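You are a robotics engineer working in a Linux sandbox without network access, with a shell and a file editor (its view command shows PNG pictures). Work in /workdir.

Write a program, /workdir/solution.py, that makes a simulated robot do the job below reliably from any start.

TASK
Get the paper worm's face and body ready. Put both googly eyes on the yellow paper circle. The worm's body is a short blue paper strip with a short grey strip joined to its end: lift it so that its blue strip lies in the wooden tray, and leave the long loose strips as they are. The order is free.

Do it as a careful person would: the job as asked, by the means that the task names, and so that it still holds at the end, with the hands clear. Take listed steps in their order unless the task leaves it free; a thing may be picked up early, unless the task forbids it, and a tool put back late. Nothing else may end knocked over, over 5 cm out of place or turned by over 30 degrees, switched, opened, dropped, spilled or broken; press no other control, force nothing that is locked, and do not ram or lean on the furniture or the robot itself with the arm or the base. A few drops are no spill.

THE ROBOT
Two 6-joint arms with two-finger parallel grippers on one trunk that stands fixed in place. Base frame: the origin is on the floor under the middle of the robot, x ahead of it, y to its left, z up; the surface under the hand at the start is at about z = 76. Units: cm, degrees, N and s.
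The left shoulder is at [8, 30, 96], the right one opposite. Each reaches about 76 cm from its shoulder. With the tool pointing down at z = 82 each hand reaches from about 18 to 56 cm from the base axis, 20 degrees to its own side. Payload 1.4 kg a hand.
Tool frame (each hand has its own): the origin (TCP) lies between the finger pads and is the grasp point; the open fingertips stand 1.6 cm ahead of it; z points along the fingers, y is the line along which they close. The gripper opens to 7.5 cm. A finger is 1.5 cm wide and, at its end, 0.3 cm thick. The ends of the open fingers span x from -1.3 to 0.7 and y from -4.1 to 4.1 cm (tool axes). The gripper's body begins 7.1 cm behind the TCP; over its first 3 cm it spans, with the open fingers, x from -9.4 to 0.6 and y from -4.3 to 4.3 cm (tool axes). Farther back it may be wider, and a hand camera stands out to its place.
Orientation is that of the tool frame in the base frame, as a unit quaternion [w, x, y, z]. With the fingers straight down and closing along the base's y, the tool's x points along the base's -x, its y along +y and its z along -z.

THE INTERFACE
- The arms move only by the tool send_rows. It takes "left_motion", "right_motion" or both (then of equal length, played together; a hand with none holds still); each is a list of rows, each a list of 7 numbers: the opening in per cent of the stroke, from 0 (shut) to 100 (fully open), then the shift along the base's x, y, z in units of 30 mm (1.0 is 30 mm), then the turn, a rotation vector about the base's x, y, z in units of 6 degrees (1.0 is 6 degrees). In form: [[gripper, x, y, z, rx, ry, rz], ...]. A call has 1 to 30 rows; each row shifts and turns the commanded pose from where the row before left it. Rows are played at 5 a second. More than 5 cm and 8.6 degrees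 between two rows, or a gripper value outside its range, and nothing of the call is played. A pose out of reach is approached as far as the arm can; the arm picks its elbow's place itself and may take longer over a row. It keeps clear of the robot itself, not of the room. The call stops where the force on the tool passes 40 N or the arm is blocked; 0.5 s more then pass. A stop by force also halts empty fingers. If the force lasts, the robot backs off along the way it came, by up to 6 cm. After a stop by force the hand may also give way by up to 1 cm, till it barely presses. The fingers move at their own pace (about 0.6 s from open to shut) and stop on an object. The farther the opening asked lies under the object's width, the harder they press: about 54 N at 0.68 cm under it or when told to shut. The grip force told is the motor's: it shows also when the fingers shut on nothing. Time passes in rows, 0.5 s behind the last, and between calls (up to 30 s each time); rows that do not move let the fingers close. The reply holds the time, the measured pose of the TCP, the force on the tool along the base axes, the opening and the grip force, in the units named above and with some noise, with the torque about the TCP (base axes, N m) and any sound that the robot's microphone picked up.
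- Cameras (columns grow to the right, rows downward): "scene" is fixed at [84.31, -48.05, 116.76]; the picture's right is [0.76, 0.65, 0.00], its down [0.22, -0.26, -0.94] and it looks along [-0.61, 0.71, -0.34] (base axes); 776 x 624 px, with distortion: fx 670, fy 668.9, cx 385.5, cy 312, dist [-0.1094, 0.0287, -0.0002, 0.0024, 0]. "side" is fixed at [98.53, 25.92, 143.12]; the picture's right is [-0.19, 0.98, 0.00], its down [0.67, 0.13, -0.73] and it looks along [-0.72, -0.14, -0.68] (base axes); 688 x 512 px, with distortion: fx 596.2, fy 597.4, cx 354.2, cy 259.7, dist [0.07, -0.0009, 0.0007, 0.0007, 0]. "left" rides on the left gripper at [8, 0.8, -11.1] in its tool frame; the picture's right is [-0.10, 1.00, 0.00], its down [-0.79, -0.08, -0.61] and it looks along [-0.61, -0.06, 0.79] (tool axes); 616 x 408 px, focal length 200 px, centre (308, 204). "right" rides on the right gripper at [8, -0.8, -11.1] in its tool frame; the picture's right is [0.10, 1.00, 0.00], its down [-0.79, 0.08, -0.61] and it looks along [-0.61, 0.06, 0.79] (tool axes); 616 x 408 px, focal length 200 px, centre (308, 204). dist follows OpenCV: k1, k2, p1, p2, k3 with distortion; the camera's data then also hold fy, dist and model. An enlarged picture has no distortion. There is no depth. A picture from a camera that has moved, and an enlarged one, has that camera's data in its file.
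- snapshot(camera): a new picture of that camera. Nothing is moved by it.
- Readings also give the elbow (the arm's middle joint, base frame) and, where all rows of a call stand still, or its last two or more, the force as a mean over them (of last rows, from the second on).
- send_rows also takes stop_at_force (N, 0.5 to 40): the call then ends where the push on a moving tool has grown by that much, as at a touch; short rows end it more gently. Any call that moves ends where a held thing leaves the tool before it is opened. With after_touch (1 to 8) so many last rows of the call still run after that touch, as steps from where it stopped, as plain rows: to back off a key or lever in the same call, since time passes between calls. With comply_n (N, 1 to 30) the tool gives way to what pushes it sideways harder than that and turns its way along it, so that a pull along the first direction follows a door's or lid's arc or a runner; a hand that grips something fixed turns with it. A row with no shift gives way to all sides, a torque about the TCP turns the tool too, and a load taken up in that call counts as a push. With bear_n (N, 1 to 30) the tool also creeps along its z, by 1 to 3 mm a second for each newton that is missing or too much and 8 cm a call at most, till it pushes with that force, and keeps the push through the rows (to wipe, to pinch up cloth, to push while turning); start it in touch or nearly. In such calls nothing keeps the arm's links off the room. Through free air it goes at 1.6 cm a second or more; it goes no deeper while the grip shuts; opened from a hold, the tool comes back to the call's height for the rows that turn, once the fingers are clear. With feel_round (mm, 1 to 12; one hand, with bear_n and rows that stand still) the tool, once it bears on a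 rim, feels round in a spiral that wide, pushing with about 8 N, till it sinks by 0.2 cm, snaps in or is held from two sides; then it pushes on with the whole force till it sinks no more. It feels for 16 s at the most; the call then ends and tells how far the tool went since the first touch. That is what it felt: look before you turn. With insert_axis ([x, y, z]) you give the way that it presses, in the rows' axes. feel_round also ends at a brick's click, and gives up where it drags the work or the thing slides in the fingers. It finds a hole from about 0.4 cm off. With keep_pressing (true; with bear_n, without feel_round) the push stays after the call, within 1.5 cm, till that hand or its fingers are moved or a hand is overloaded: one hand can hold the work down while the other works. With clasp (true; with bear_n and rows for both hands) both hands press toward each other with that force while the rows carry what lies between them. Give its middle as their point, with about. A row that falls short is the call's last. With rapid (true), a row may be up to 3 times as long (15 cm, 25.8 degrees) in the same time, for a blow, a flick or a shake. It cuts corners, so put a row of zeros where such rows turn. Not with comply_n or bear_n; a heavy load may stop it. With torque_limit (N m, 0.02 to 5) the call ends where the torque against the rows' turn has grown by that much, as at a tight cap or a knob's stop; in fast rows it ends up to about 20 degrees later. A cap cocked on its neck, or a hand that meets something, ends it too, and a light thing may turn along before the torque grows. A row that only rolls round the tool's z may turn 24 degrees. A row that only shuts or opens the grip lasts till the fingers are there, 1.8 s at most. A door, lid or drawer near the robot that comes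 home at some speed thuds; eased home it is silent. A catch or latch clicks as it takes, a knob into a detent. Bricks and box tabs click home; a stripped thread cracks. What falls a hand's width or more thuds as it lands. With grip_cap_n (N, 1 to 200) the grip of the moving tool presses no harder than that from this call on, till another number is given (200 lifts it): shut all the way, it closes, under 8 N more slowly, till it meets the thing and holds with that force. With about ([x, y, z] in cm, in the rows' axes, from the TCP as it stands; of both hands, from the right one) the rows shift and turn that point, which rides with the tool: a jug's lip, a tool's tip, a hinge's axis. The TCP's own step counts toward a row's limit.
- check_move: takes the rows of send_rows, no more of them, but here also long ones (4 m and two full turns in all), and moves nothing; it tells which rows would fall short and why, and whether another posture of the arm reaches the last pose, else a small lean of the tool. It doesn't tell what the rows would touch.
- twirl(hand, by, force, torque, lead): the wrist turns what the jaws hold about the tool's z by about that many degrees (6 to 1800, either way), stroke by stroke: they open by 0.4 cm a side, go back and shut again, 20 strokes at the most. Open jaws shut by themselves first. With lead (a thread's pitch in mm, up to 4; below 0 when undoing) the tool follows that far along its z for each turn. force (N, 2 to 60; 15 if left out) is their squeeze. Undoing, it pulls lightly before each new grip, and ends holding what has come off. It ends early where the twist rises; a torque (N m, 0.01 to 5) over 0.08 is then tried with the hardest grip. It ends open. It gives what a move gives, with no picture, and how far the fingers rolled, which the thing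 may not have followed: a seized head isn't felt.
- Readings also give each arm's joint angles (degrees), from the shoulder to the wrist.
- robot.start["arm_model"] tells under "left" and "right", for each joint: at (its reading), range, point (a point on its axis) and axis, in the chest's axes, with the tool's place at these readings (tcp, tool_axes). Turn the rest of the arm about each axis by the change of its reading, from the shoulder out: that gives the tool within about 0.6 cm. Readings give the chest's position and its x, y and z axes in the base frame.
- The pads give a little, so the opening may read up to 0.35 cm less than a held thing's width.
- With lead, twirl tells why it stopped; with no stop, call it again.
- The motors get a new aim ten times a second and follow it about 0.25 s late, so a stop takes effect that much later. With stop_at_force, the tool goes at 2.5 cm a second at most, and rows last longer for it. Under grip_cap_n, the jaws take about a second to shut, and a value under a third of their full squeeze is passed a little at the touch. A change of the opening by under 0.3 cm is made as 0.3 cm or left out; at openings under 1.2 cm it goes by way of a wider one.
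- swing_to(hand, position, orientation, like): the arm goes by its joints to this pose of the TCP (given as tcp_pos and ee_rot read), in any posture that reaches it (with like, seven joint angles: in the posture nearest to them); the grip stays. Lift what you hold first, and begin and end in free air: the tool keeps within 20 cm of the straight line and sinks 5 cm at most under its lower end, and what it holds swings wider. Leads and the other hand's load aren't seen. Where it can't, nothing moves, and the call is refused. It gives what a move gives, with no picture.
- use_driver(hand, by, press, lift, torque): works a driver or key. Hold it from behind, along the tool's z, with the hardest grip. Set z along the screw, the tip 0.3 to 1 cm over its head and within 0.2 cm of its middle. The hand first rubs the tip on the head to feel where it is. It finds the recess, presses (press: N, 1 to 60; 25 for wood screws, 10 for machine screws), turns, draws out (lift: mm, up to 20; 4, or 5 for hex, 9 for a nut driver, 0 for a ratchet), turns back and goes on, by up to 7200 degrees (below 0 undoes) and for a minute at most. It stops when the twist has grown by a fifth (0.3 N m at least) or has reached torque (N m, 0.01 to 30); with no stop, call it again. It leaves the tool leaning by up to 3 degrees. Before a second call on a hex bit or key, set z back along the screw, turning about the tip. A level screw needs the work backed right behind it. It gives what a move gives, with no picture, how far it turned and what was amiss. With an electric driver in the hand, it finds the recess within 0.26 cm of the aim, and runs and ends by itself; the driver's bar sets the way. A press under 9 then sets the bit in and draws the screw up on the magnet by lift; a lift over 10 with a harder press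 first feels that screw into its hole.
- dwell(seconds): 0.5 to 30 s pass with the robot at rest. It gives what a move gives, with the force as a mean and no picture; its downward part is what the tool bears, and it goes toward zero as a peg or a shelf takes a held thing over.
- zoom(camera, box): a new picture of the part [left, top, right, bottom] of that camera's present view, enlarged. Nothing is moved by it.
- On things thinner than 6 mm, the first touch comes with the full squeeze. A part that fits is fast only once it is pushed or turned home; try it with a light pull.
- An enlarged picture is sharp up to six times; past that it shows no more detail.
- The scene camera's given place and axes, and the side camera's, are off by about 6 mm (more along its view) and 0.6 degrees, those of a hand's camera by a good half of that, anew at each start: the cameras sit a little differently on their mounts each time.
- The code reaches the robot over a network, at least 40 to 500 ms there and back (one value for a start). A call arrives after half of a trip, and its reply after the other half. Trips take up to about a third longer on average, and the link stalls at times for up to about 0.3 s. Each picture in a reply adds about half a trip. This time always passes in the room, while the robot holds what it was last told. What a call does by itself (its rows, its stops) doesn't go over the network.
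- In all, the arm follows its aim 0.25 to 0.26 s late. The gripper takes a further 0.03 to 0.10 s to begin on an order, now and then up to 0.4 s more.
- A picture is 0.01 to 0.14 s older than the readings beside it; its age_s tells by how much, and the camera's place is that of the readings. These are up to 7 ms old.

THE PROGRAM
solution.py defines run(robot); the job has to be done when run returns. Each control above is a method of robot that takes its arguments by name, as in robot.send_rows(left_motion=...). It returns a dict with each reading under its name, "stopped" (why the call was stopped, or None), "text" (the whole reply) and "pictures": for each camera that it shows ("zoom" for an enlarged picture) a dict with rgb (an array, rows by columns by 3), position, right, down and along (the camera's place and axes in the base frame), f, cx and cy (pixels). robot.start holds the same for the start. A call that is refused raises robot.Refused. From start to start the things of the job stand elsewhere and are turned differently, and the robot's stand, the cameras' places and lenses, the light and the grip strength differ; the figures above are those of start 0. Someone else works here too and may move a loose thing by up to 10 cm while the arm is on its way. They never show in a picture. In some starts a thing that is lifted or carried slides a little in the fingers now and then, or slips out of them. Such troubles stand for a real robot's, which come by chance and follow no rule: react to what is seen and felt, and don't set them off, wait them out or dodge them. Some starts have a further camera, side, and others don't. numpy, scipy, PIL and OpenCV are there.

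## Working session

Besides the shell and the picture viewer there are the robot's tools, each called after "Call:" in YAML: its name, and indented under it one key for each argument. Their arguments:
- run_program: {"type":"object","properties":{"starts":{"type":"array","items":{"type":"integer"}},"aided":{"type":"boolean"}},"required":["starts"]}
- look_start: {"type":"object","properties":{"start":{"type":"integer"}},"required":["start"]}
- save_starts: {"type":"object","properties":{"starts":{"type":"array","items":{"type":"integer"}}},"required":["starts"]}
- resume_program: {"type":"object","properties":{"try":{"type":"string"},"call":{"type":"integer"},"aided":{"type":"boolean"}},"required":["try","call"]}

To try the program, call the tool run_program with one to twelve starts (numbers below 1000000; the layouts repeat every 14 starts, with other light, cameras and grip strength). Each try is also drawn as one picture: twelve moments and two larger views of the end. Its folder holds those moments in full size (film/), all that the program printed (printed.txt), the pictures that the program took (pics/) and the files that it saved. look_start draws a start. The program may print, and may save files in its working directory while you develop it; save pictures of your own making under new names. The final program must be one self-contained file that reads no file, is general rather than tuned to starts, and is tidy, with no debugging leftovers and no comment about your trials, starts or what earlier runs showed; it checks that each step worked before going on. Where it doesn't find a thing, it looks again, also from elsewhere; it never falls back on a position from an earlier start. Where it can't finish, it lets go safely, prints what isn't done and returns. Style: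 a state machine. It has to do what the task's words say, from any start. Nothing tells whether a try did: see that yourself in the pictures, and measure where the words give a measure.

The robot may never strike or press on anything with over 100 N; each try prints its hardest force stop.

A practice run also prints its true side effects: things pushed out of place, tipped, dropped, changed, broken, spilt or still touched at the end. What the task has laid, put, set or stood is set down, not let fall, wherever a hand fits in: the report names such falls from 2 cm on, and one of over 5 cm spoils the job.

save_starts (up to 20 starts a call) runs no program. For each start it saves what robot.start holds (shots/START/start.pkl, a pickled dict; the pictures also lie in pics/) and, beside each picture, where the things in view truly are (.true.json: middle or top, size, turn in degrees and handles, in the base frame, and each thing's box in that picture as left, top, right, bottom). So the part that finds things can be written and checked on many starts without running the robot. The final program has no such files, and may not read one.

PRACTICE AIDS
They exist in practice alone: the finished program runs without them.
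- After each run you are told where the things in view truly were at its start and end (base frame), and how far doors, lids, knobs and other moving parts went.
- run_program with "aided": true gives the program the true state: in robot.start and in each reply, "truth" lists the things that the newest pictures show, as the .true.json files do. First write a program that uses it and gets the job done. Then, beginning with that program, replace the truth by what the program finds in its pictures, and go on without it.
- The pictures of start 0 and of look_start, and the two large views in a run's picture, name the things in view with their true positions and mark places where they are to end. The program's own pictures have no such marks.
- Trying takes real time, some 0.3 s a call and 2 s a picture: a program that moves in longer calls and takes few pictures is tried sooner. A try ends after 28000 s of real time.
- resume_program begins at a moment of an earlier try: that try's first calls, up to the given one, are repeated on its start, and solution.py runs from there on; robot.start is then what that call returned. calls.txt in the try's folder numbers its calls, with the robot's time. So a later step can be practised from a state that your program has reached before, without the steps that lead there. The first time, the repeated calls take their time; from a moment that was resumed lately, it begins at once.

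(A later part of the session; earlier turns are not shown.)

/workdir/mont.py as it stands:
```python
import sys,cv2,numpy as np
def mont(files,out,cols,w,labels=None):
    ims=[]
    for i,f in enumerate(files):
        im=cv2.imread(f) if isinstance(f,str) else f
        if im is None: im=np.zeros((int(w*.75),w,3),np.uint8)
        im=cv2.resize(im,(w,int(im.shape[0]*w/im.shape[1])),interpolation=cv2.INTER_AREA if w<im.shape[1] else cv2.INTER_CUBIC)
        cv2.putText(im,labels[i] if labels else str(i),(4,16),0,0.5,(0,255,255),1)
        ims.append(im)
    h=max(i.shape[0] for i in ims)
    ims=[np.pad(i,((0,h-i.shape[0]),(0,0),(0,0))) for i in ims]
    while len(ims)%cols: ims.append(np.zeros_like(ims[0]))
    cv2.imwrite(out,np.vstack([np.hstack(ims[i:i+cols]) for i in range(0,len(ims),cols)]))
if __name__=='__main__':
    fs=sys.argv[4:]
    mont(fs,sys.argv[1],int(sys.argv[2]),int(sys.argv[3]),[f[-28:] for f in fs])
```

Call:
run_program:
  starts: [4,3]
  aided: true

```text
start 4: the program ran to its end; ended at 95 s after 52 calls; force stops 0; side effects: none; picture: runs/007_start4/film.png
truly, at the start (base frame, cm): googly eye middle [39.0, 7.0, 76.2], turned -90.0 degrees; paper circle middle [48.0, 3.0, 76.0], its own corners [[46.1, 4.9, 76.0], [46.1, 1.1, 76.0], [49.9, 1.1, 76.0], [49.9, 4.9, 76.0]], 100% lying open; googly eye middle [39.0, -1.0, 76.2], turned -90.0 degrees; folded paper strip middle [69.4, 16.8, 76.4], its own corners [[58.7, 14.1, 76.0], [73.9, 16.1, 76.2], [77.1, 19.5, 76.3], [58.6, 16.8, 76.1]], 94% lying open; wooden tray top [47.0, 19.4, 76.5], turned -165.0 degrees; wooden tray middle [47.0, 19.4, 77.2], turned -165.0 degrees; pen cap middle [59.6, 50.5, 76.6], turned -171.0 degrees; glue cap middle [69.0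, -17.0, 83.4], turned -90.0 degrees; glue stick middle [69.0, -17.0, 80.3], turned -90.0 degrees; felt pen middle [58.8, 55.9, 76.6], turned -171.0 degrees; glue stick knob middle [69.0, -17.0, 76.6], turned to -0.0 degrees (shut 0.0, open 360.0); paper strip middle [73.8, 30.9, 76.1], its own corners [[88.7, 29.7, 76.2], [59.4, 34.6, 76.2], [58.9, 31.9, 76.1], [88.2, 27.1, 76.1]], 100% lying open; paper strip middle [74.1, 31.8, 76.1], its own corners [[89.0, 32.9, 76.3], [59.3, 33.1, 76.1], [59.3, 30.5, 76.1], [89.0, 30.7, 76.2]], 100% lying open; paper strip middle [74.1, 34.6, 76.0], its own corners [[89.0, 35.7, 76.1], [59.3, 35.9, 76.1], [59.3, 33.3, 76.1], [89.0, 33.1, 76.1]], 100% lying open; paper strip middle [74.1, 37.3, 76.1], its own corners [[89.0, 38.1, 76.1], [59.3, 38.5, 76.2], [59.3, 36.0, 76.2], [89.0, 35.9, 76.1]], 100% lying open; paper strip middle [73.6, 38.2, 76.1], its own corners [[88.0, 41.2, 76.1], [58.7, 37.5, 76.1], [59.1, 34.9, 76.3], [88.6, 38.6, 76.0]], 100% lying open
truly, at the end (base frame, cm): googly eye middle [39.0, 7.0, 76.2], turned -90.0 degrees; paper circle middle [48.0, 3.0, 76.0], its own corners [[46.1, 4.9, 76.0], [46.1, 1.1, 76.0], [49.9, 1.1, 76.0], [49.9, 4.9, 76.0]], 100% lying open; googly eye middle [39.0, -1.0, 76.2], turned -90.0 degrees; folded paper strip middle [69.4, 16.8, 76.4], its own corners [[58.7, 14.1, 76.0], [73.9, 16.1, 76.2], [77.1, 19.5, 76.3], [58.6, 16.8, 76.1]], 94% lying open; wooden tray top [47.0, 19.4, 76.5], turned -165.0 degrees; wooden tray middle [47.0, 19.4, 77.2], turned -165.0 degrees; glue cap middle [69.0, -17.0, 83.4], turned -90.0 degrees; glue stick middle [69.0, -17.0, 80.3], turned -90.0 degrees; paper strip middle [73.7, 0.5, 76.1], its own corners [[83.0, 12.3, 76.1], [62.8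, -9.6, 76.1], [64.6, -11.4, 76.1], [84.8, 10.5, 76.1]], 100% lying open; pen cap middle [59.6, 50.5, 76.6], turned -171.0 degrees; glue stick knob middle [69.0, -17.0, 76.6], turned to -0.0 degrees (shut 0.0, open 360.0); felt pen middle [58.8, 55.9, 76.6], turned -171.0 degrees; paper strip middle [78.6, -1.6, 76.1], its own corners [[86.6, 11.1, 76.3], [68.6, -12.6, 76.2], [70.6, -14.2, 76.1], [88.7, 9.4, 76.0]], 100% lying open; paper strip middle [79.3, 2.5, 76.1], its own corners [[88.7, 14.1, 76.2], [68.2, -7.4, 76.2], [70.1, -9.1, 76.1], [90.5, 12.3, 76.0]], 100% lying open; jar cap middle [81.3, -3.6, 79.4], turned -90.0 degrees; paper strip middle [81.3, 0.5, 76.1], its own corners [[90.0, 13.0, 76.2], [70.5, -10.3, 76.2], [73.1, -12.2, 76.1], [91.9, 11.2, 76.1]], 100% lying open
truly, parts that move: glue stick knob turns from 0 (shut) to 360 (open) degrees: -0 at the start, -0 to -0 on the way, -0 at the end; peg's sprung half turns from 0 (shut) to 14 (open) degrees: -0 at the start, -0 to -0 on the way, -0 at the end
ngles: [-0.1, 3.5, 0.0, 101.3, 75.6, 90.2, 0.1]
right_elbow: [9.61, -30.01, 122.29]
left joints allow a turn about the tool's z of: [140.0, -100.0]
chest position: [-0.01, -0.01, 96.01]
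chest axes: [[1.0, 0.0, 0.0], [0.0, 1.0, 0.0], [0.0, 0.0, 1.0]]
left [51.18  9.33 85.43] dth: 7.49
right_grasp_force: 0.0
right_joint angles: [-0.1, 3.5, 0.0, 101.3, 75.6, 90.2, 0.1]
right_elbow: [9.61, -30.01, 122.29]
left joints allow a turn about the tool's z of: [10.0, -90.0]
chest position: [-0.01, -0.01, 96.01]
chest axes: [[1.0, 0.0, -0.0001], [0.0, 1.0, 0.0], [0.0001, 0.0, 1.0]]
right [40.  3. 95.] t of reach, approached as far as the arm can: row 12 (row 12: joint 4 at its end (1 is at the shoulder); short by 0.7 cm and 0.0 degrees)
right joints allow a turn about the tool's z of: [80.0, 0.0]
chest position: [-0.01, -0.01, 96.01]
chest axes: [[1.0, 0.0, 0.0], [0.0, 1.0, 0.0], [0.0, 0.0, 1.0]]

                                                                                                                                                                                                                                                                                                                                                                                                                                                                                                                                                                                                                                                                                                                                                                                                                                                                                                                                                                                                                                                                                                                                                                                                                                                                                                                                                                                                                                                                                                                                                                                                                                                                .

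start 3: the program ran to its end; ended at 74 s after 52 calls; force stops 0; side effects: none; picture: runs/007_start3/film.png
truly, at the start (base frame, cm): googly eye middle [29.0, 7.0, 76.2], turned -90.0 degrees; paper circle middle [38.0, 3.0, 76.0], its own corners [[36.1, 4.9, 76.0], [36.1, 1.1, 76.0], [39.9, 1.1, 76.0], [39.9, 4.9, 76.0]], 100% lying open; googly eye middle [29.0, -1.0, 76.2], turned -90.0 degrees; folded paper strip middle [59.4, 16.8, 76.4], its own corners [[48.7, 14.1, 76.0], [63.9, 16.1, 76.2], [67.1, 19.5, 76.3], [48.6, 16.8, 76.1]], 94% lying open; wooden tray top [30.0, 21.3, 76.5], turned 93.0 degrees; wooden tray middle [30.0, 21.3, 77.2], turned 93.0 degrees; pen cap middle [49.7, 50.5, 76.6], turned -171.0 degrees; glue cap middle [59.0, -17.0, 83.4], turned -90.0 degrees; felt pen middle [48.8, 55.9, 76.6], turned -171.0 degrees; glue stick middle [59.0, -17.0, 80.3], turned -90.0 degrees; paper strip middle [63.8, 30.9, 76.1], its own corners [[78.7, 29.6, 76.2], [49.4, 34.6, 76.2], [49.0, 31.9, 76.1], [78.2, 27.1, 76.1]], 100% lying open; paper strip middle [63.6, 38.2, 76.1], its own corners [[78.0, 41.2, 76.1], [48.7, 37.5, 76.1], [49.2, 34.9, 76.3], [78.6, 38.6, 76.0]], 100% lying open; paper strip middle [64.2, 37.2, 76.1], its own corners [[79.0, 38.1, 76.1], [49.3, 38.5, 76.2], [49.3, 36.0, 76.2], [79.1, 35.9, 76.1]], 100% lying open; paper strip middle [64.1, 31.8, 76.1], its own corners [[79.0, 32.8, 76.3], [49.3, 33.1, 76.1], [49.3, 30.5, 76.1], [79.0, 30.6, 76.2]], 100% lying open; paper strip middle [64.2, 34.6, 76.0], its own corners [[79.1, 35.7, 76.1], [49.3, 35.9, 76.1], [49.3, 33.3, 76.1], [79.0, 33.1, 76.1]], 100% lying open; paper strip middle [63.6, 40.0, 76.1], its own corners [[77.5, 44.8, 76.1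], [49.0, 37.7, 76.1], [49.7, 35.2, 76.0], [78.1, 42.2, 76.1]], 100% lying open
truly, at the end (base frame, cm): googly eye middle [29.0, 7.0, 76.2], turned -90.0 degrees; paper circle middle [38.0, 3.0, 76.0], its own corners [[36.1, 4.9, 76.0], [36.1, 1.1, 76.0], [39.9, 1.1, 76.0], [39.9, 4.9, 76.0]], 100% lying open; googly eye middle [29.0, -1.0, 76.2], turned -90.0 degrees; folded paper strip middle [59.4, 16.8, 76.4], its own corners [[48.7, 14.1, 76.0], [63.9, 16.1, 76.2], [67.1, 19.5, 76.3], [48.6, 16.8, 76.1]], 94% lying open; wooden tray top [30.0, 21.3, 76.5], turned 93.0 degrees; wooden tray middle [30.0, 21.3, 77.2], turned 93.0 degrees; pen cap middle [49.7, 50.5, 76.6], turned -171.0 degrees; felt pen middle [48.8, 55.9, 76.6], turned -171.0 degrees; paper strip middle [63.7, 0.4, 76.1], its own corners [[73.0, 12.2, 76.1], [52.8, -9.6, 76.1], [54.6, -11.4, 76.1], [74.8, 10.5, 76.1]], 100% lying open; glue cap middle [59.0, -17.0, 83.4], turned -90.0 degrees; paper strip middle [63.6, 38.2, 76.1], its own corners [[78.0, 41.2, 76.1], [48.7, 37.5, 76.1], [49.2, 34.9, 76.3], [78.6, 38.6, 76.0]], 100% lying open; paper strip middle [64.2, 37.2, 76.1], its own corners [[79.0, 38.1, 76.1], [49.3, 38.5, 76.2], [49.3, 36.0, 76.2], [79.1, 35.9, 76.1]], 100% lying open; paper strip middle [63.8, 30.9, 76.1], its own corners [[78.7, 29.6, 76.2], [49.4, 34.6, 76.2], [49.0, 31.9, 76.1], [78.2, 27.1, 76.1]], 100% lying open; paper strip middle [63.6, 40.0, 76.1], its own corners [[77.5, 44.8, 76.1], [49.0, 37.7, 76.1], [49.7, 35.2, 76.0], [78.1, 42.2, 76.1]], 100% lying open; paper strip middle [64.1, 31.8, 76.1], its own corners [[79.0, 32.8, 76.3], [49.3, 33.1, 76.1], [49.3, 30.5, 76.1], [79.0, 30.6, 76.2]], 100% lying open; paper strip middle [64.2, 34.6, 76.0],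 its own corners [[79.1, 35.7, 76.1], [49.3, 35.9, 76.1], [49.3, 33.3, 76.1], [79.0, 33.1, 76.1]], 100% lying open
truly, parts that move: peg's sprung half turns from 0 (shut) to 14 (open) degrees: -0 at the start, -0 to -0 on the way, -0 at the end; glue stick knob turns from 0 (shut) to 360 (open) degrees: -0 at the start, -0 to -0 on the way, -0 at the end
left [34.  21.3 88. ] t_gripper_width: 7.5
right_grasp_force: 0.1
right_joint angles: [0.2, 3.1, 0.0, 101.9, 75.1, 90.5, 0.1]
right_elbow: [9.4, -30.01, 122.41]
left joints allow a turn about the tool's z of: [250.0, 0.0]
chest position: [0.02, -0.01, 95.97]
chest axes: [[1.0, 0.0, 0.0], [0.0, 1.0, 0.0], [0.0, 0.0, 1.0]]

                                                                                                                                                                                                                                                                                                                                                                                                                                                                                                                                                                                                                                                                                                                                                                                                                                                                                                                                                                                                                                                                                                                                                                                                                                                                                                                                                                                                                                                                                                                                                                                                                                                                .
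```

```bash
cd /workdir; cat > fr.py <<'E'
import pickle,sys,numpy as np,kin
from scipy.spatial.transform import Rotation as Rot
np.set_printoptions(precision=2,suppress=True,linewidth=200)
for run in ['007_start4','007_start3']:
    D=pickle.load(open(f'runs/{run}/log.pkl','rb')); kin.d=D['start']
    prev={}
    for e in D['log']:
        h=e['h'];l=e['last'];qm=np.array(l[h+'_joint angles'])
        qc,r=kin.ik(h,e['cmd'][0],Rot.from_quat(e['cmd'][1]),qm)
        P,M=kin.fk(h,qm)
        dq=qm-prev.get(h,qm);prev[h]=qm
        print(h[0],'lag',(qc-qm)[kin.IDX],'dq',dq[kin.IDX].round(0),'fk',P-l[h+'_tcp_pos'],'r%.1f'%r, l['stopped'] or '', [k+v[:90] for k,v in l.items() if 'reach' in k or 'short' in k])
E
python3 fr.py | cut -c1-260 | awk 'NR<=26 || (NR>=36 && NR<=52)'; python3 mont.py v/a.png 4 480 $(ls runs/007_start4/pics/*.png | grep -v 000_)
```

```text
r lag [ 0.09 -0.96  0.69 -0.13 -0.1  -0.1 ] dq [0. 0. 0. 0. 0. 0.] fk [0.02 0.02 0.  ] r0.0  []
l lag [ 2.09  4.91 -7.09  0.5   0.12  2.6 ] dq [0. 0. 0. 0. 0. 0.] fk [-0.02  0.03  0.01] r1.9  ['left hand out of reach, approached as far as the arm canrow 8 (row 8: joint 4 at its end (1 is at the shoulder); short by 1.2 cm and 0.0 degrees)']
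l lag [  2.07  11.8  -20.7   10.11   0.3    2.18] dq [  2.   1.  18. -19.  -0.   2.] fk [ 0.01 -0.03  0.02] r0.0  []
l lag [  1.89  12.9  -24.14  11.73  -0.29   1.83] dq [-3.  1. -2.  2. -4. -2.] fk [-0.02  0.01 -0.01] r0.0  []
l lag [  2.21   8.89 -18.15   8.66   0.44   2.28] dq [ 2. -2.  6. -3.  4.  2.] fk [ 0.01  0.01 -0.  ] r0.0  []
l lag [  2.21  10.44 -18.25   8.79   0.73   1.79] dq [ 2.  0.  0. -1.  0. -0.] fk [-0.01 -0.04 -0.03] r0.0  []
l lag [  1.73  12.06 -22.29  10.92  -0.11   2.56] dq [-1.  2. -4.  4. -3.  2.] fk [ 0.01 -0.01 -0.  ] r0.0  []
l lag [  1.76   7.69 -15.41   7.22   0.24   1.89] dq [ 4. -6. 12. -8.  0.  3.] fk [-0.02  0.02  0.02] r0.0  []
l lag [ 1.04  3.46 -5.88  0.4   0.67  1.29] dq [ -2.  25. -48.  25.   5.  -1.] fk [-0.01 -0.01 -0.03] r2.8  ['left hand out of reach, approached as far as the arm canrow 3 (row 3: joint 4 at its end (1 is at the shoulder); short by 0.4 cm and 0.0 degrees)']
l lag [  1.51   8.77 -17.28   8.22  -0.7    2.21] dq [ -5. -26.  48. -25.  -3.  38.] fk [-0.04  0.02 -0.01] r0.0  []
l lag [  1.71  12.48 -23.42  11.35   0.3    1.42] dq [  6.   5. -11.   5.  -1. -82.] fk [-0.01 -0.03  0.03] r0.0  []
l lag [  1.63   8.38 -16.77   7.29   0.6    1.13] dq [  3.  -4.   9.  -3.  -0. -42.] fk [ 0.   -0.02  0.01] r0.0  []
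l lag [ 3.52  3.45 -7.85  0.85  0.8   4.76] dq [-34.  -6.  18. -26. -43.  81.] fk [-0.   -0.02  0.03] r0.0  []
l lag [ 4.35  4.16 -7.26  2.45  2.72  3.21] dq [  6. -23.  39. -47.  29.  56.] fk [ 0.02 -0.    0.05] r0.0  []
l lag [ 2.64  5.89 -9.47  4.65  1.15  4.5 ] dq [15. -4.  4.  3. 38. 38.] fk [0.03 0.04 0.03] r0.3  []
l lag [  3.02   8.14 -12.95   5.95   1.85   2.12] dq [  -4.   17.  -42.   44.  -21. -103.] fk [ 0.05 -0.01  0.02] r0.0  []
l lag [  2.31  14.49 -27.15  13.9    1.9    1.91] dq [  1.  20. -30.   1.   2.  -1.] fk [-0.03 -0.04 -0.01] r0.0  []
l lag [  2.39  18.66 -36.53  17.9    0.96   2.54] dq [-14.  16. -12. -14. -39.  44.] fk [-0.01  0.04 -0.07] r0.1  []
l lag [  2.98   6.97 -15.43   7.08   1.55   1.92] dq [  1.  -8.  19. -13.  -0.   0.] fk [ 0.02  0.03 -0.  ] r0.0  []
l lag [  2.44  10.86 -19.83   9.73   1.38   1.8 ] dq [-0.  1. -7.  7. -0. -0.] fk [ 0.01 -0.01 -0.01] r0.0  []
l lag [  2.65  15.34 -29.99  14.18   1.     1.81] dq [ -3.   5. -10.   8.  -3.  -1.] fk [-0.03 -0.06 -0.01] r0.0  []
l lag [  2.88   8.32 -18.87   8.77   2.4    2.24] dq [  3.  -3.   9. -11.   2.   1.] fk [ 0.   -0.04  0.03] r0.0  []
l lag [  2.64  10.74 -20.05   9.92   1.36   2.3 ] dq [-2.  0.  1.  1. -3. -0.] fk [ 0.02 -0.03  0.02] r0.0  []
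l lag [  2.73  13.53 -27.19  13.29   1.88   2.  ] dq [ 0.  3. -7.  9.  3. -2.] fk [ 0.04 -0.01  0.02] r0.0  []
l lag [ 5.79  4.27 -6.45  2.59  1.1   5.49] dq [-11. -54.  40.  49.  34. -67.] fk [-0.   -0.03 -0.01] r0.0  []
r lag [  3.89   7.98 -11.15   0.3    0.2    4.4 ] dq [ 37.  42. -55.  12.  -0.  36.] fk [-0.03  0.   -0.02] r2.5  ['right hand out of reach, approached as far as the arm canrow 12 (row 12: joint 4 at its end (1 is at the shoulder); short by 0.7 cm and 0.0 degr
r lag [  3.33  15.61 -28.48  11.18   0.93   3.59] dq [  2.  -8.  -0. -11.  -6.  32.] fk [ 0.01  0.02 -0.03] r0.0  []
r lag [-0.2  -0.55  0.1   0.35 -0.5  -0.11] dq [0. 0. 0. 0. 0. 0.] fk [-0.    0.03  0.02] r0.0  []
l lag [ 0.54  0.49 -0.58  0.29  0.3   0.63] dq [0. 0. 0. 0. 0. 0.] fk [-0.    0.03 -0.  ] r0.0  []
l lag [ 0.66  0.02  1.35 -0.77  0.4   0.56] dq [  2.   6.  10. -17.  -0.   3.] fk [-0.02 -0.01  0.01] r0.0  []
l lag [-0.03  0.07  0.58 -0.12 -0.37 -0.18] dq [-3.  0. -0.  1. -4. -2.] fk [ 0.   -0.01 -0.03] r0.0  []
l lag [ 0.33 -1.25  1.43 -0.62  0.31  0.5 ] dq [ 3. -1.  3. -1.  4.  3.] fk [ 0.01 -0.02  0.  ] r0.0  []
l lag [ 0.28  0.01  0.9  -0.58  0.25  0.15] dq [ 2.  1.  0. -1.  1.  0.] fk [ 0.03  0.02 -0.01] r0.0  []
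l lag [-0.07  0.13  0.27 -0.13 -0.28  0.35] dq [-1.  1. -2.  3. -3.  2.] fk [-0.01 -0.04  0.03] r0.0  []
l lag [ 0.3  -0.45  0.44 -0.35  0.36  0.32] dq [ 6. -4.  8. -6.  0.  4.] fk [-0.02  0.05 -0.02] r0.0  []
l lag [-0.05  0.93 -0.12 -0.38  0.15 -0.49] dq [ -4.  16. -28.  16.   6.  -2.] fk [-0.03  0.03 -0.02] r0.0  []
l lag [ 0.15 -0.77  0.47 -0.19 -0.1   0.74] dq [ -5. -17.  29. -15.  -4.  37.] fk [0.04 0.03 0.  ] r0.0  []
l lag [ 0.2   0.36 -0.07 -0.18 -0.1  -0.5 ] dq [  8.   5.  -9.   4.   0. -81.] fk [ 0.01 -0.01  0.01] r0.0  []
l lag [ 0.17 -0.8   0.21 -0.1   0.01 -0.33] dq [  4.  -3.   6.  -2.  -0. -41.] fk [ 0.02 -0.03 -0.04] r0.0  []
l lag [-0.6  -0.31  0.09  0.2  -0.92 -0.31] dq [-43. -22.  39. -29. -43.  71.] fk [ 0.01 -0.02  0.02] r0.0  []
l lag [ 0.18 -0.11  0.25 -0.24  0.16  0.12] dq [  9. -28.  31. -34.  30.  59.] fk [-0.03 -0.    0.02] r0.0  []
l lag [-2.73  0.97 -0.71 -0.1   1.07  0.9 ] dq [22. -4.  2.  7. 37. 40.] fk [-0.02 -0.    0.01] r2.6  ['left hand out of reach, approached as far as the arm canrow 7 (row 7: joint 6 at its end (1 is at the shoulder); short by 0.1 cm and 6.0 degrees)']
l lag [ 0.61 -4.15  4.86 -5.48  1.84  4.48] dq [  -6.   27.  -40.   38.  -20. -104.] fk [ 0.01 -0.03 -0.02] r0.0  []
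```

View /workdir/v/a.png

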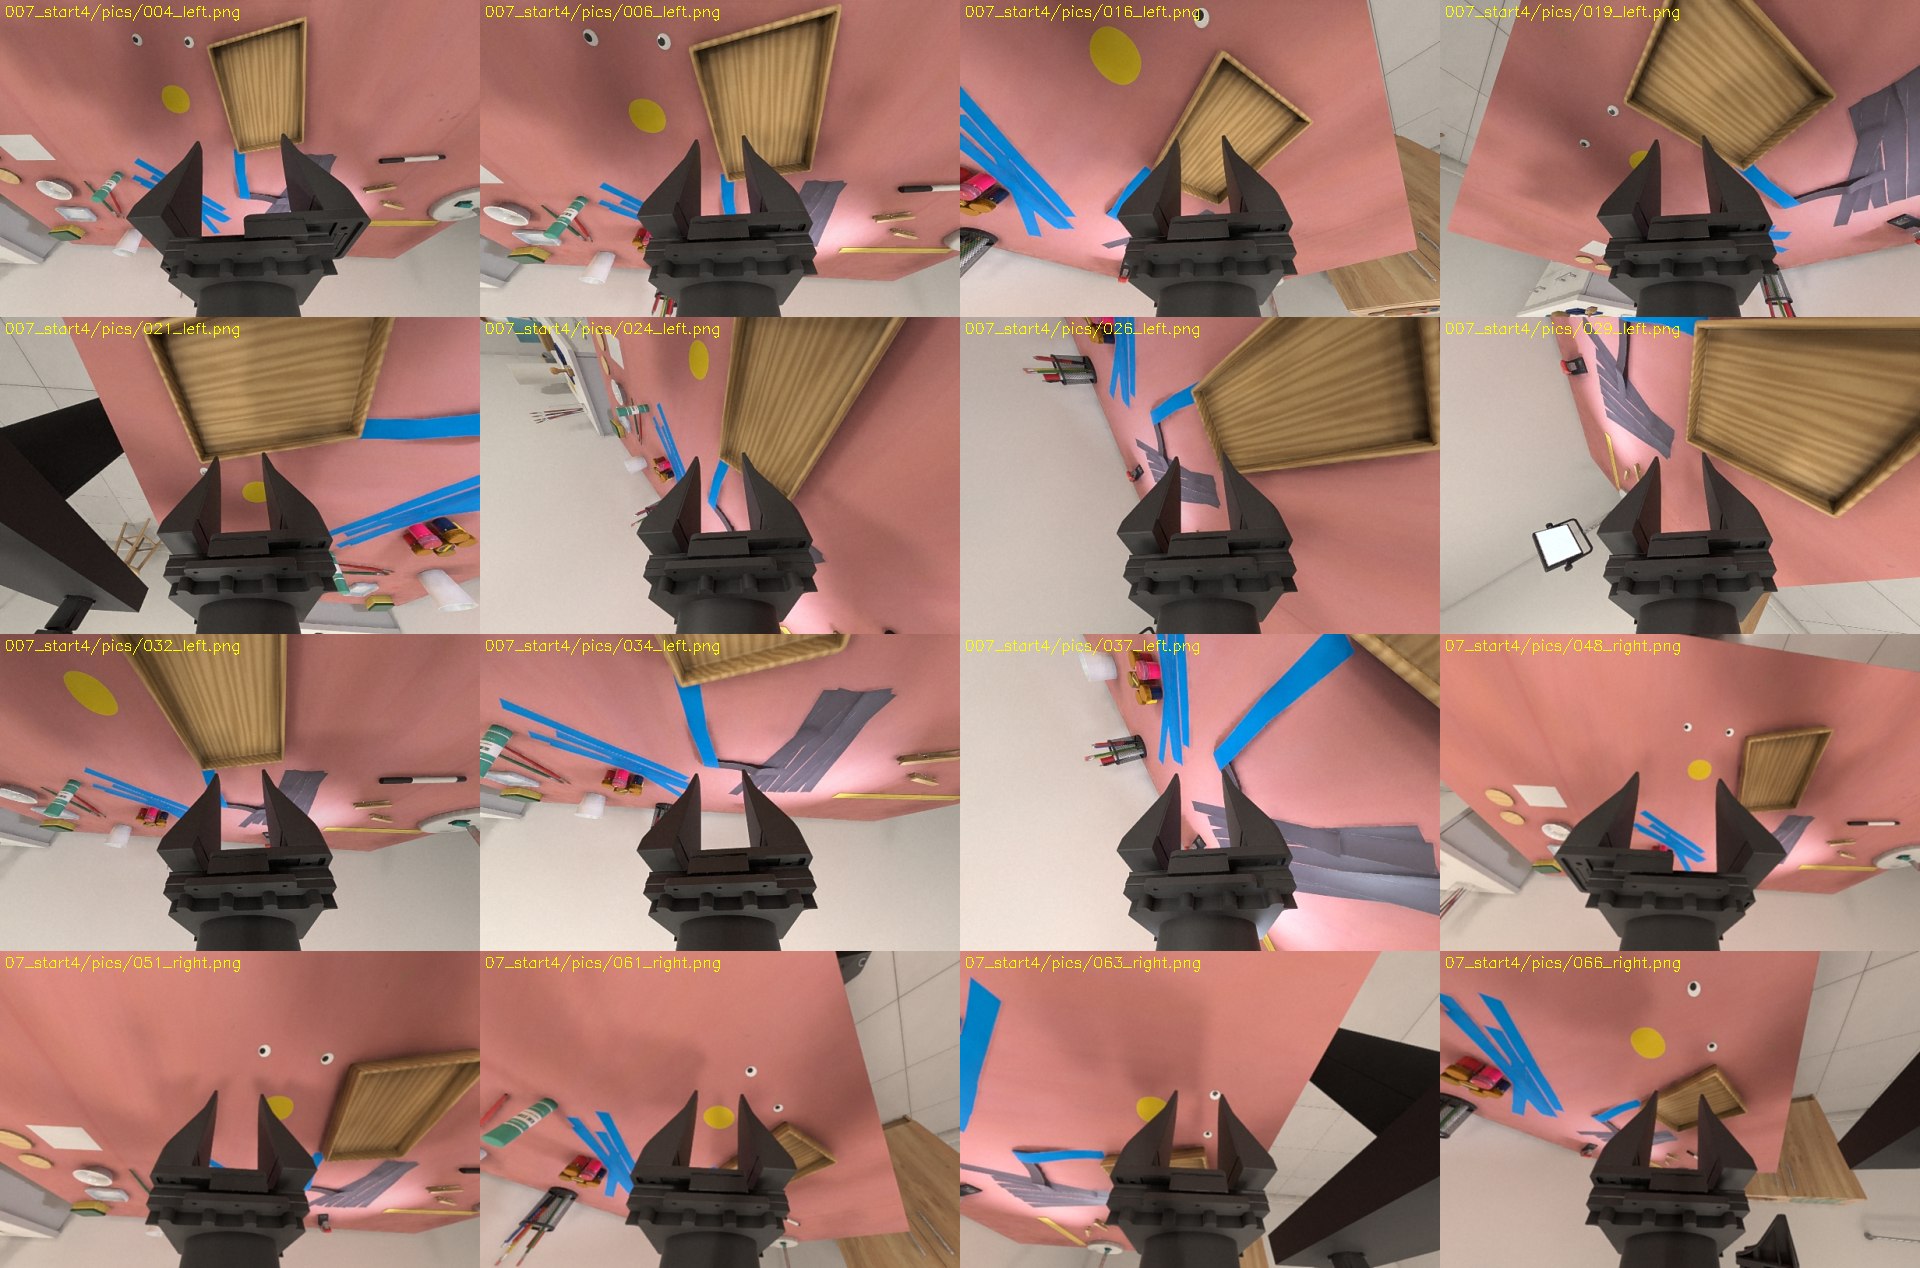

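Call:
save_starts:
  starts: [20,21,22,23,24,25,26,27,28,29,30,31,32,33,34,35,36,37,38,39]

```text
shots/20: start.pkl, pics/000_scene.true.json, pics/000_right.true.json, pics/000_left.true.json, pics/000_side.true.json
shots/21: start.pkl, pics/000_scene.true.json, pics/000_right.true.json, pics/000_left.true.json, pics/000_side.true.json
shots/22: start.pkl, pics/000_scene.true.json, pics/000_right.true.json, pics/000_left.true.json, pics/000_side.true.json
shots/23: start.pkl, pics/000_scene.true.json, pics/000_right.true.json, pics/000_left.true.json, pics/000_side.true.json
shots/24: start.pkl, pics/000_scene.true.json, pics/000_right.true.json, pics/000_left.true.json, pics/000_side.true.json
shots/25: start.pkl, pics/000_scene.true.json, pics/000_right.true.json, pics/000_left.true.json, pics/000_side.true.json
shots/26: start.pkl, pics/000_scene.true.json, pics/000_right.true.json, pics/000_left.true.json, pics/000_side.true.json
shots/27: start.pkl, pics/000_scene.true.json, pics/000_right.true.json, pics/000_left.true.json, pics/000_side.true.json
shots/28: start.pkl, pics/000_scene.true.json, pics/000_right.true.json, pics/000_left.true.json, pics/000_side.true.json
shots/29: start.pkl, pics/000_scene.true.json, pics/000_right.true.json, pics/000_left.true.json, pics/000_side.true.json
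shots/30: start.pkl, pics/000_scene.true.json, pics/000_right.true.json, pics/000_left.true.json, pics/000_side.true.json
shots/31: start.pkl, pics/000_scene.true.json, pics/000_right.true.json, pics/000_left.true.json, pics/000_side.true.json
shots/32: start.pkl, pics/000_scene.true.json, pics/000_right.true.json, pics/000_left.true.json, pics/000_side.true.json
shots/33: start.pkl, pics/000_scene.true.json, pics/000_right.true.json, pics/000_left.true.json, pics/000_side.true.json
shots/34: start.pkl, pics/000_scene.true.json, pics/000_right.true.json, pics/000_left.true.json, pics/000_side.true.json
shots/35: start.pkl, pics/000_scene.true.json, pics/000_right.true.json, pics/000_left.true.json, pics/000_side.true.json
shots/36: start.pkl, pics/000_scene.true.json, pics/000_right.true.json, pics/000_left.true.json, pics/000_side.true.json
shots/37: start.pkl, pics/000_scene.true.json, pics/000_right.true.json, pics/000_left.true.json, pics/000_side.true.json
shots/38: start.pkl, pics/000_scene.true.json, pics/000_right.true.json, pics/000_left.true.json, pics/000_side.true.json
shots/39: start.pkl, pics/000_scene.true.json, pics/000_right.true.json, pics/000_left.true.json, pics/000_side.true.json
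```

```bash
cd /workdir; cat > col.py <<'E'
import pickle,json,glob,numpy as np,cv2
np.set_printoptions(precision=2,suppress=True,linewidth=200)
def truth(s):
    T={}
    for f in glob.glob(f'shots/{s}/pics/*.true.json'):
        for t in json.load(open(f))['things']:
            if 'centre' in t: T.setdefault(t['name'],{})[tuple(t['centre'])]=t
    return {k:[v[c] for c in sorted(v)] for k,v in T.items()}
if __name__=='__main__':
  S={}
  for s in range(40):
    d=pickle.load(open(f'shots/{s}/start.pkl','rb'));T=truth(s)
    if 'side' not in d['pictures']: print('no side',s)
    for cam,p in d['pictures'].items():
        im=p['rgb'].astype(float);H,W=im.shape[:2]
        for t in json.load(open(f'shots/{s}/pics/000_{cam}.true.json'))['things']:
            if 'box' not in t: continue
            l,tp,r,b=t['box']
            if l<2 or tp<2 or r>W-3 or b>H-3: continue
            cx,cy=(l+r)//2,(tp+b)//2
            if t['name']=='paper circle':
                c=np.median(im[cy-2:cy+3,cx-2:cx+3].reshape(-1,3),0)
                if c[0]>c[2]*1.5:
                    S.setdefault('yellow',[]).append(c)
                    c=np.median(np.r_[im[tp-2,l:r],im[b+2,l:r]],0); S.setdefault('table',[]).append(c)
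            if t['name']=='wooden tray':
                c=np.median(im[cy-8:cy+9,cx-8:cx+9].reshape(-1,3),0)
                if c[0]>c[2]*1.3: S.setdefault('wood',[]).append(c)
            if t['name']=='googly eye' and r-l>=10:
                q=im[tp:b+1,l:r+1].reshape(-1,3);o=np.argsort(q[:,2])
                S.setdefault('white',[]).append(q[o[-4:]].mean(0));S.setdefault('pupil',[]).append(q[o[:3]].mean(0))
        m=(im[...,2]>im[...,0]+60)
        if m.sum()>200: S.setdefault('blue',[]).append(np.median(im[m],0))
  for k,v in S.items():
    v=np.array(v);R,G,B=v.T;pc=lambda x:np.percentile(x,[0,3,50,97,100])
    print(k,len(v),'max',pc(v.max(1)),'G/R',pc(G/(R+1)),'(G-B)/R',pc((G-B)/(R+1)),'(G-B)/(R-B)',pc((G-B)/(R-B+.1)))
E
python3 col.py; python3 - <<'E'
import pickle,numpy as np
for s in range(20,40):
    d=pickle.load(open(f'/workdir/shots/{s}/start.pkl','rb'));P=d['pictures']
    print(s,{k:(P[k]['position'].round().tolist(),P[k]['f']) for k in P if k in('scene','side')},P['left']['f'])
E
```

```text
white 270 max [144.25 161.71 227.75 255.   255.  ] G/R [0.85 0.88 0.94 1.   1.07] (G-B)/R [-0.03  0.    0.04  0.09  0.11] (G-B)/(R-B) [-0.13  0.    0.43  0.98  7.22]
pupil 270 max [ 10.67  26.47  49.33  88.62 116.  ] G/R [0.46 0.64 0.83 0.97 1.19] (G-B)/R [-0.11  0.    0.12  0.27  0.39] (G-B)/(R-B) [-0.63  0.08  0.46  0.74  0.99]
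yellow 157 max [ 63.   144.72 197.   245.92 255.  ] G/R [0.66 0.76 0.81 0.86 0.94] (G-B)/R [0.17 0.62 0.66 0.7  0.73] (G-B)/(R-B) [0.42 0.73 0.78 0.84 0.93]
table 157 max [120.5  130.54 177.   224.96 238.5 ] G/R [0.56 0.58 0.62 0.66 0.72] (G-B)/R [-0.02  0.02  0.06  0.11  0.14] (G-B)/(R-B) [-0.08  0.04  0.14  0.23  0.28]
wood 144 max [116.   141.29 184.   226.   241.  ] G/R [0.7  0.71 0.76 0.81 0.86] (G-B)/R [0.18 0.23 0.27 0.3  0.31] (G-B)/(R-B) [0.47 0.48 0.54 0.6  0.68]
blue 158 max [147.5  158.71 200.   239.   250.  ] G/R [  2.25   2.5    4.87  75.87 149.  ] (G-B)/R [-76.   -42.5   -2.69  -1.28  -1.04] (G-B)/(R-B) [0.31 0.34 0.39 0.46 0.51]
20 {'scene': ([93.0, -36.0, 131.0], 744.9), 'side': ([45.0, -67.0, 111.0], 641.0)} 200.3
21 {'scene': ([16.0, -66.0, 109.0], 744.9), 'side': ([97.0, -0.0, 147.0], 560.5)} 200.3
22 {'scene': ([45.0, -61.0, 104.0], 660.3), 'side': ([87.0, -31.0, 134.0], 666.4)} 200.3
23 {'scene': ([8.0, 89.0, 121.0], 744.9), 'side': ([90.0, -5.0, 136.0], 681.0)} 200.3
24 {'scene': ([83.0, -44.0, 116.0], 669.6), 'side': ([11.0, 83.0, 135.0], 673.2)} 200.3
25 {'scene': ([82.0, -18.0, 151.0], 744.9), 'side': ([49.0, -63.0, 115.0], 649.1)} 200.3
26 {'scene': ([48.0, -63.0, 117.0], 621.2), 'side': ([19.0, -79.0, 218.0], 681.0)} 200.3
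27 {'scene': ([70.0, -53.0, 125.0], 642.3), 'side': ([95.0, 38.0, 135.0], 681.0)} 200.3
28 {'scene': ([93.0, -44.0, 107.0], 724.1), 'side': ([6.0, -61.0, 107.0], 681.0)} 200.3
29 {'scene': ([79.0, -24.0, 145.0], 744.9), 'side': ([21.0, 62.0, 145.0], 681.0)} 200.3
30 {'scene': ([89.0, -36.0, 118.0], 717.7), 'side': ([9.0, -59.0, 118.0], 681.0)} 200.3
31 {'scene': ([93.0, -33.0, 116.0], 743.6), 'side': ([-1.0, 68.0, 137.0], 681.0)} 200.3
32 {'scene': ([75.0, 60.0, 142.0], 744.9), 'side': ([88.0, -20.0, 146.0], 681.0)} 200.3
33 {'scene': ([71.0, -16.0, 153.0], 744.9), 'side': ([-2.0, 74.0, 129.0], 681.0)} 200.3
34 {'scene': ([50.0, -66.0, 113.0], 642.2), 'side': ([102.0, -39.0, 106.0], 681.0)} 200.3
35 {'scene': ([106.0, -32.0, 115.0], 744.9), 'side': ([74.0, 44.0, 151.0], 648.3)} 200.3
36 {'scene': ([44.0, -59.0, 113.0], 654.6), 'side': ([79.0, -15.0, 153.0], 680.2)} 200.3
37 {'scene': ([33.0, 92.0, 118.0], 744.9), 'side': ([80.0, -18.0, 140.0], 681.0)} 200.3
38 {'scene': ([93.0, -21.0, 132.0], 744.9), 'side': ([-55.0, 70.0, 148.0], 681.0)} 200.3
39 {'scene': ([105.0, -24.0, 121.0], 744.9), 'side': ([96.0, 36.0, 143.0], 552.1)} 200.3
```

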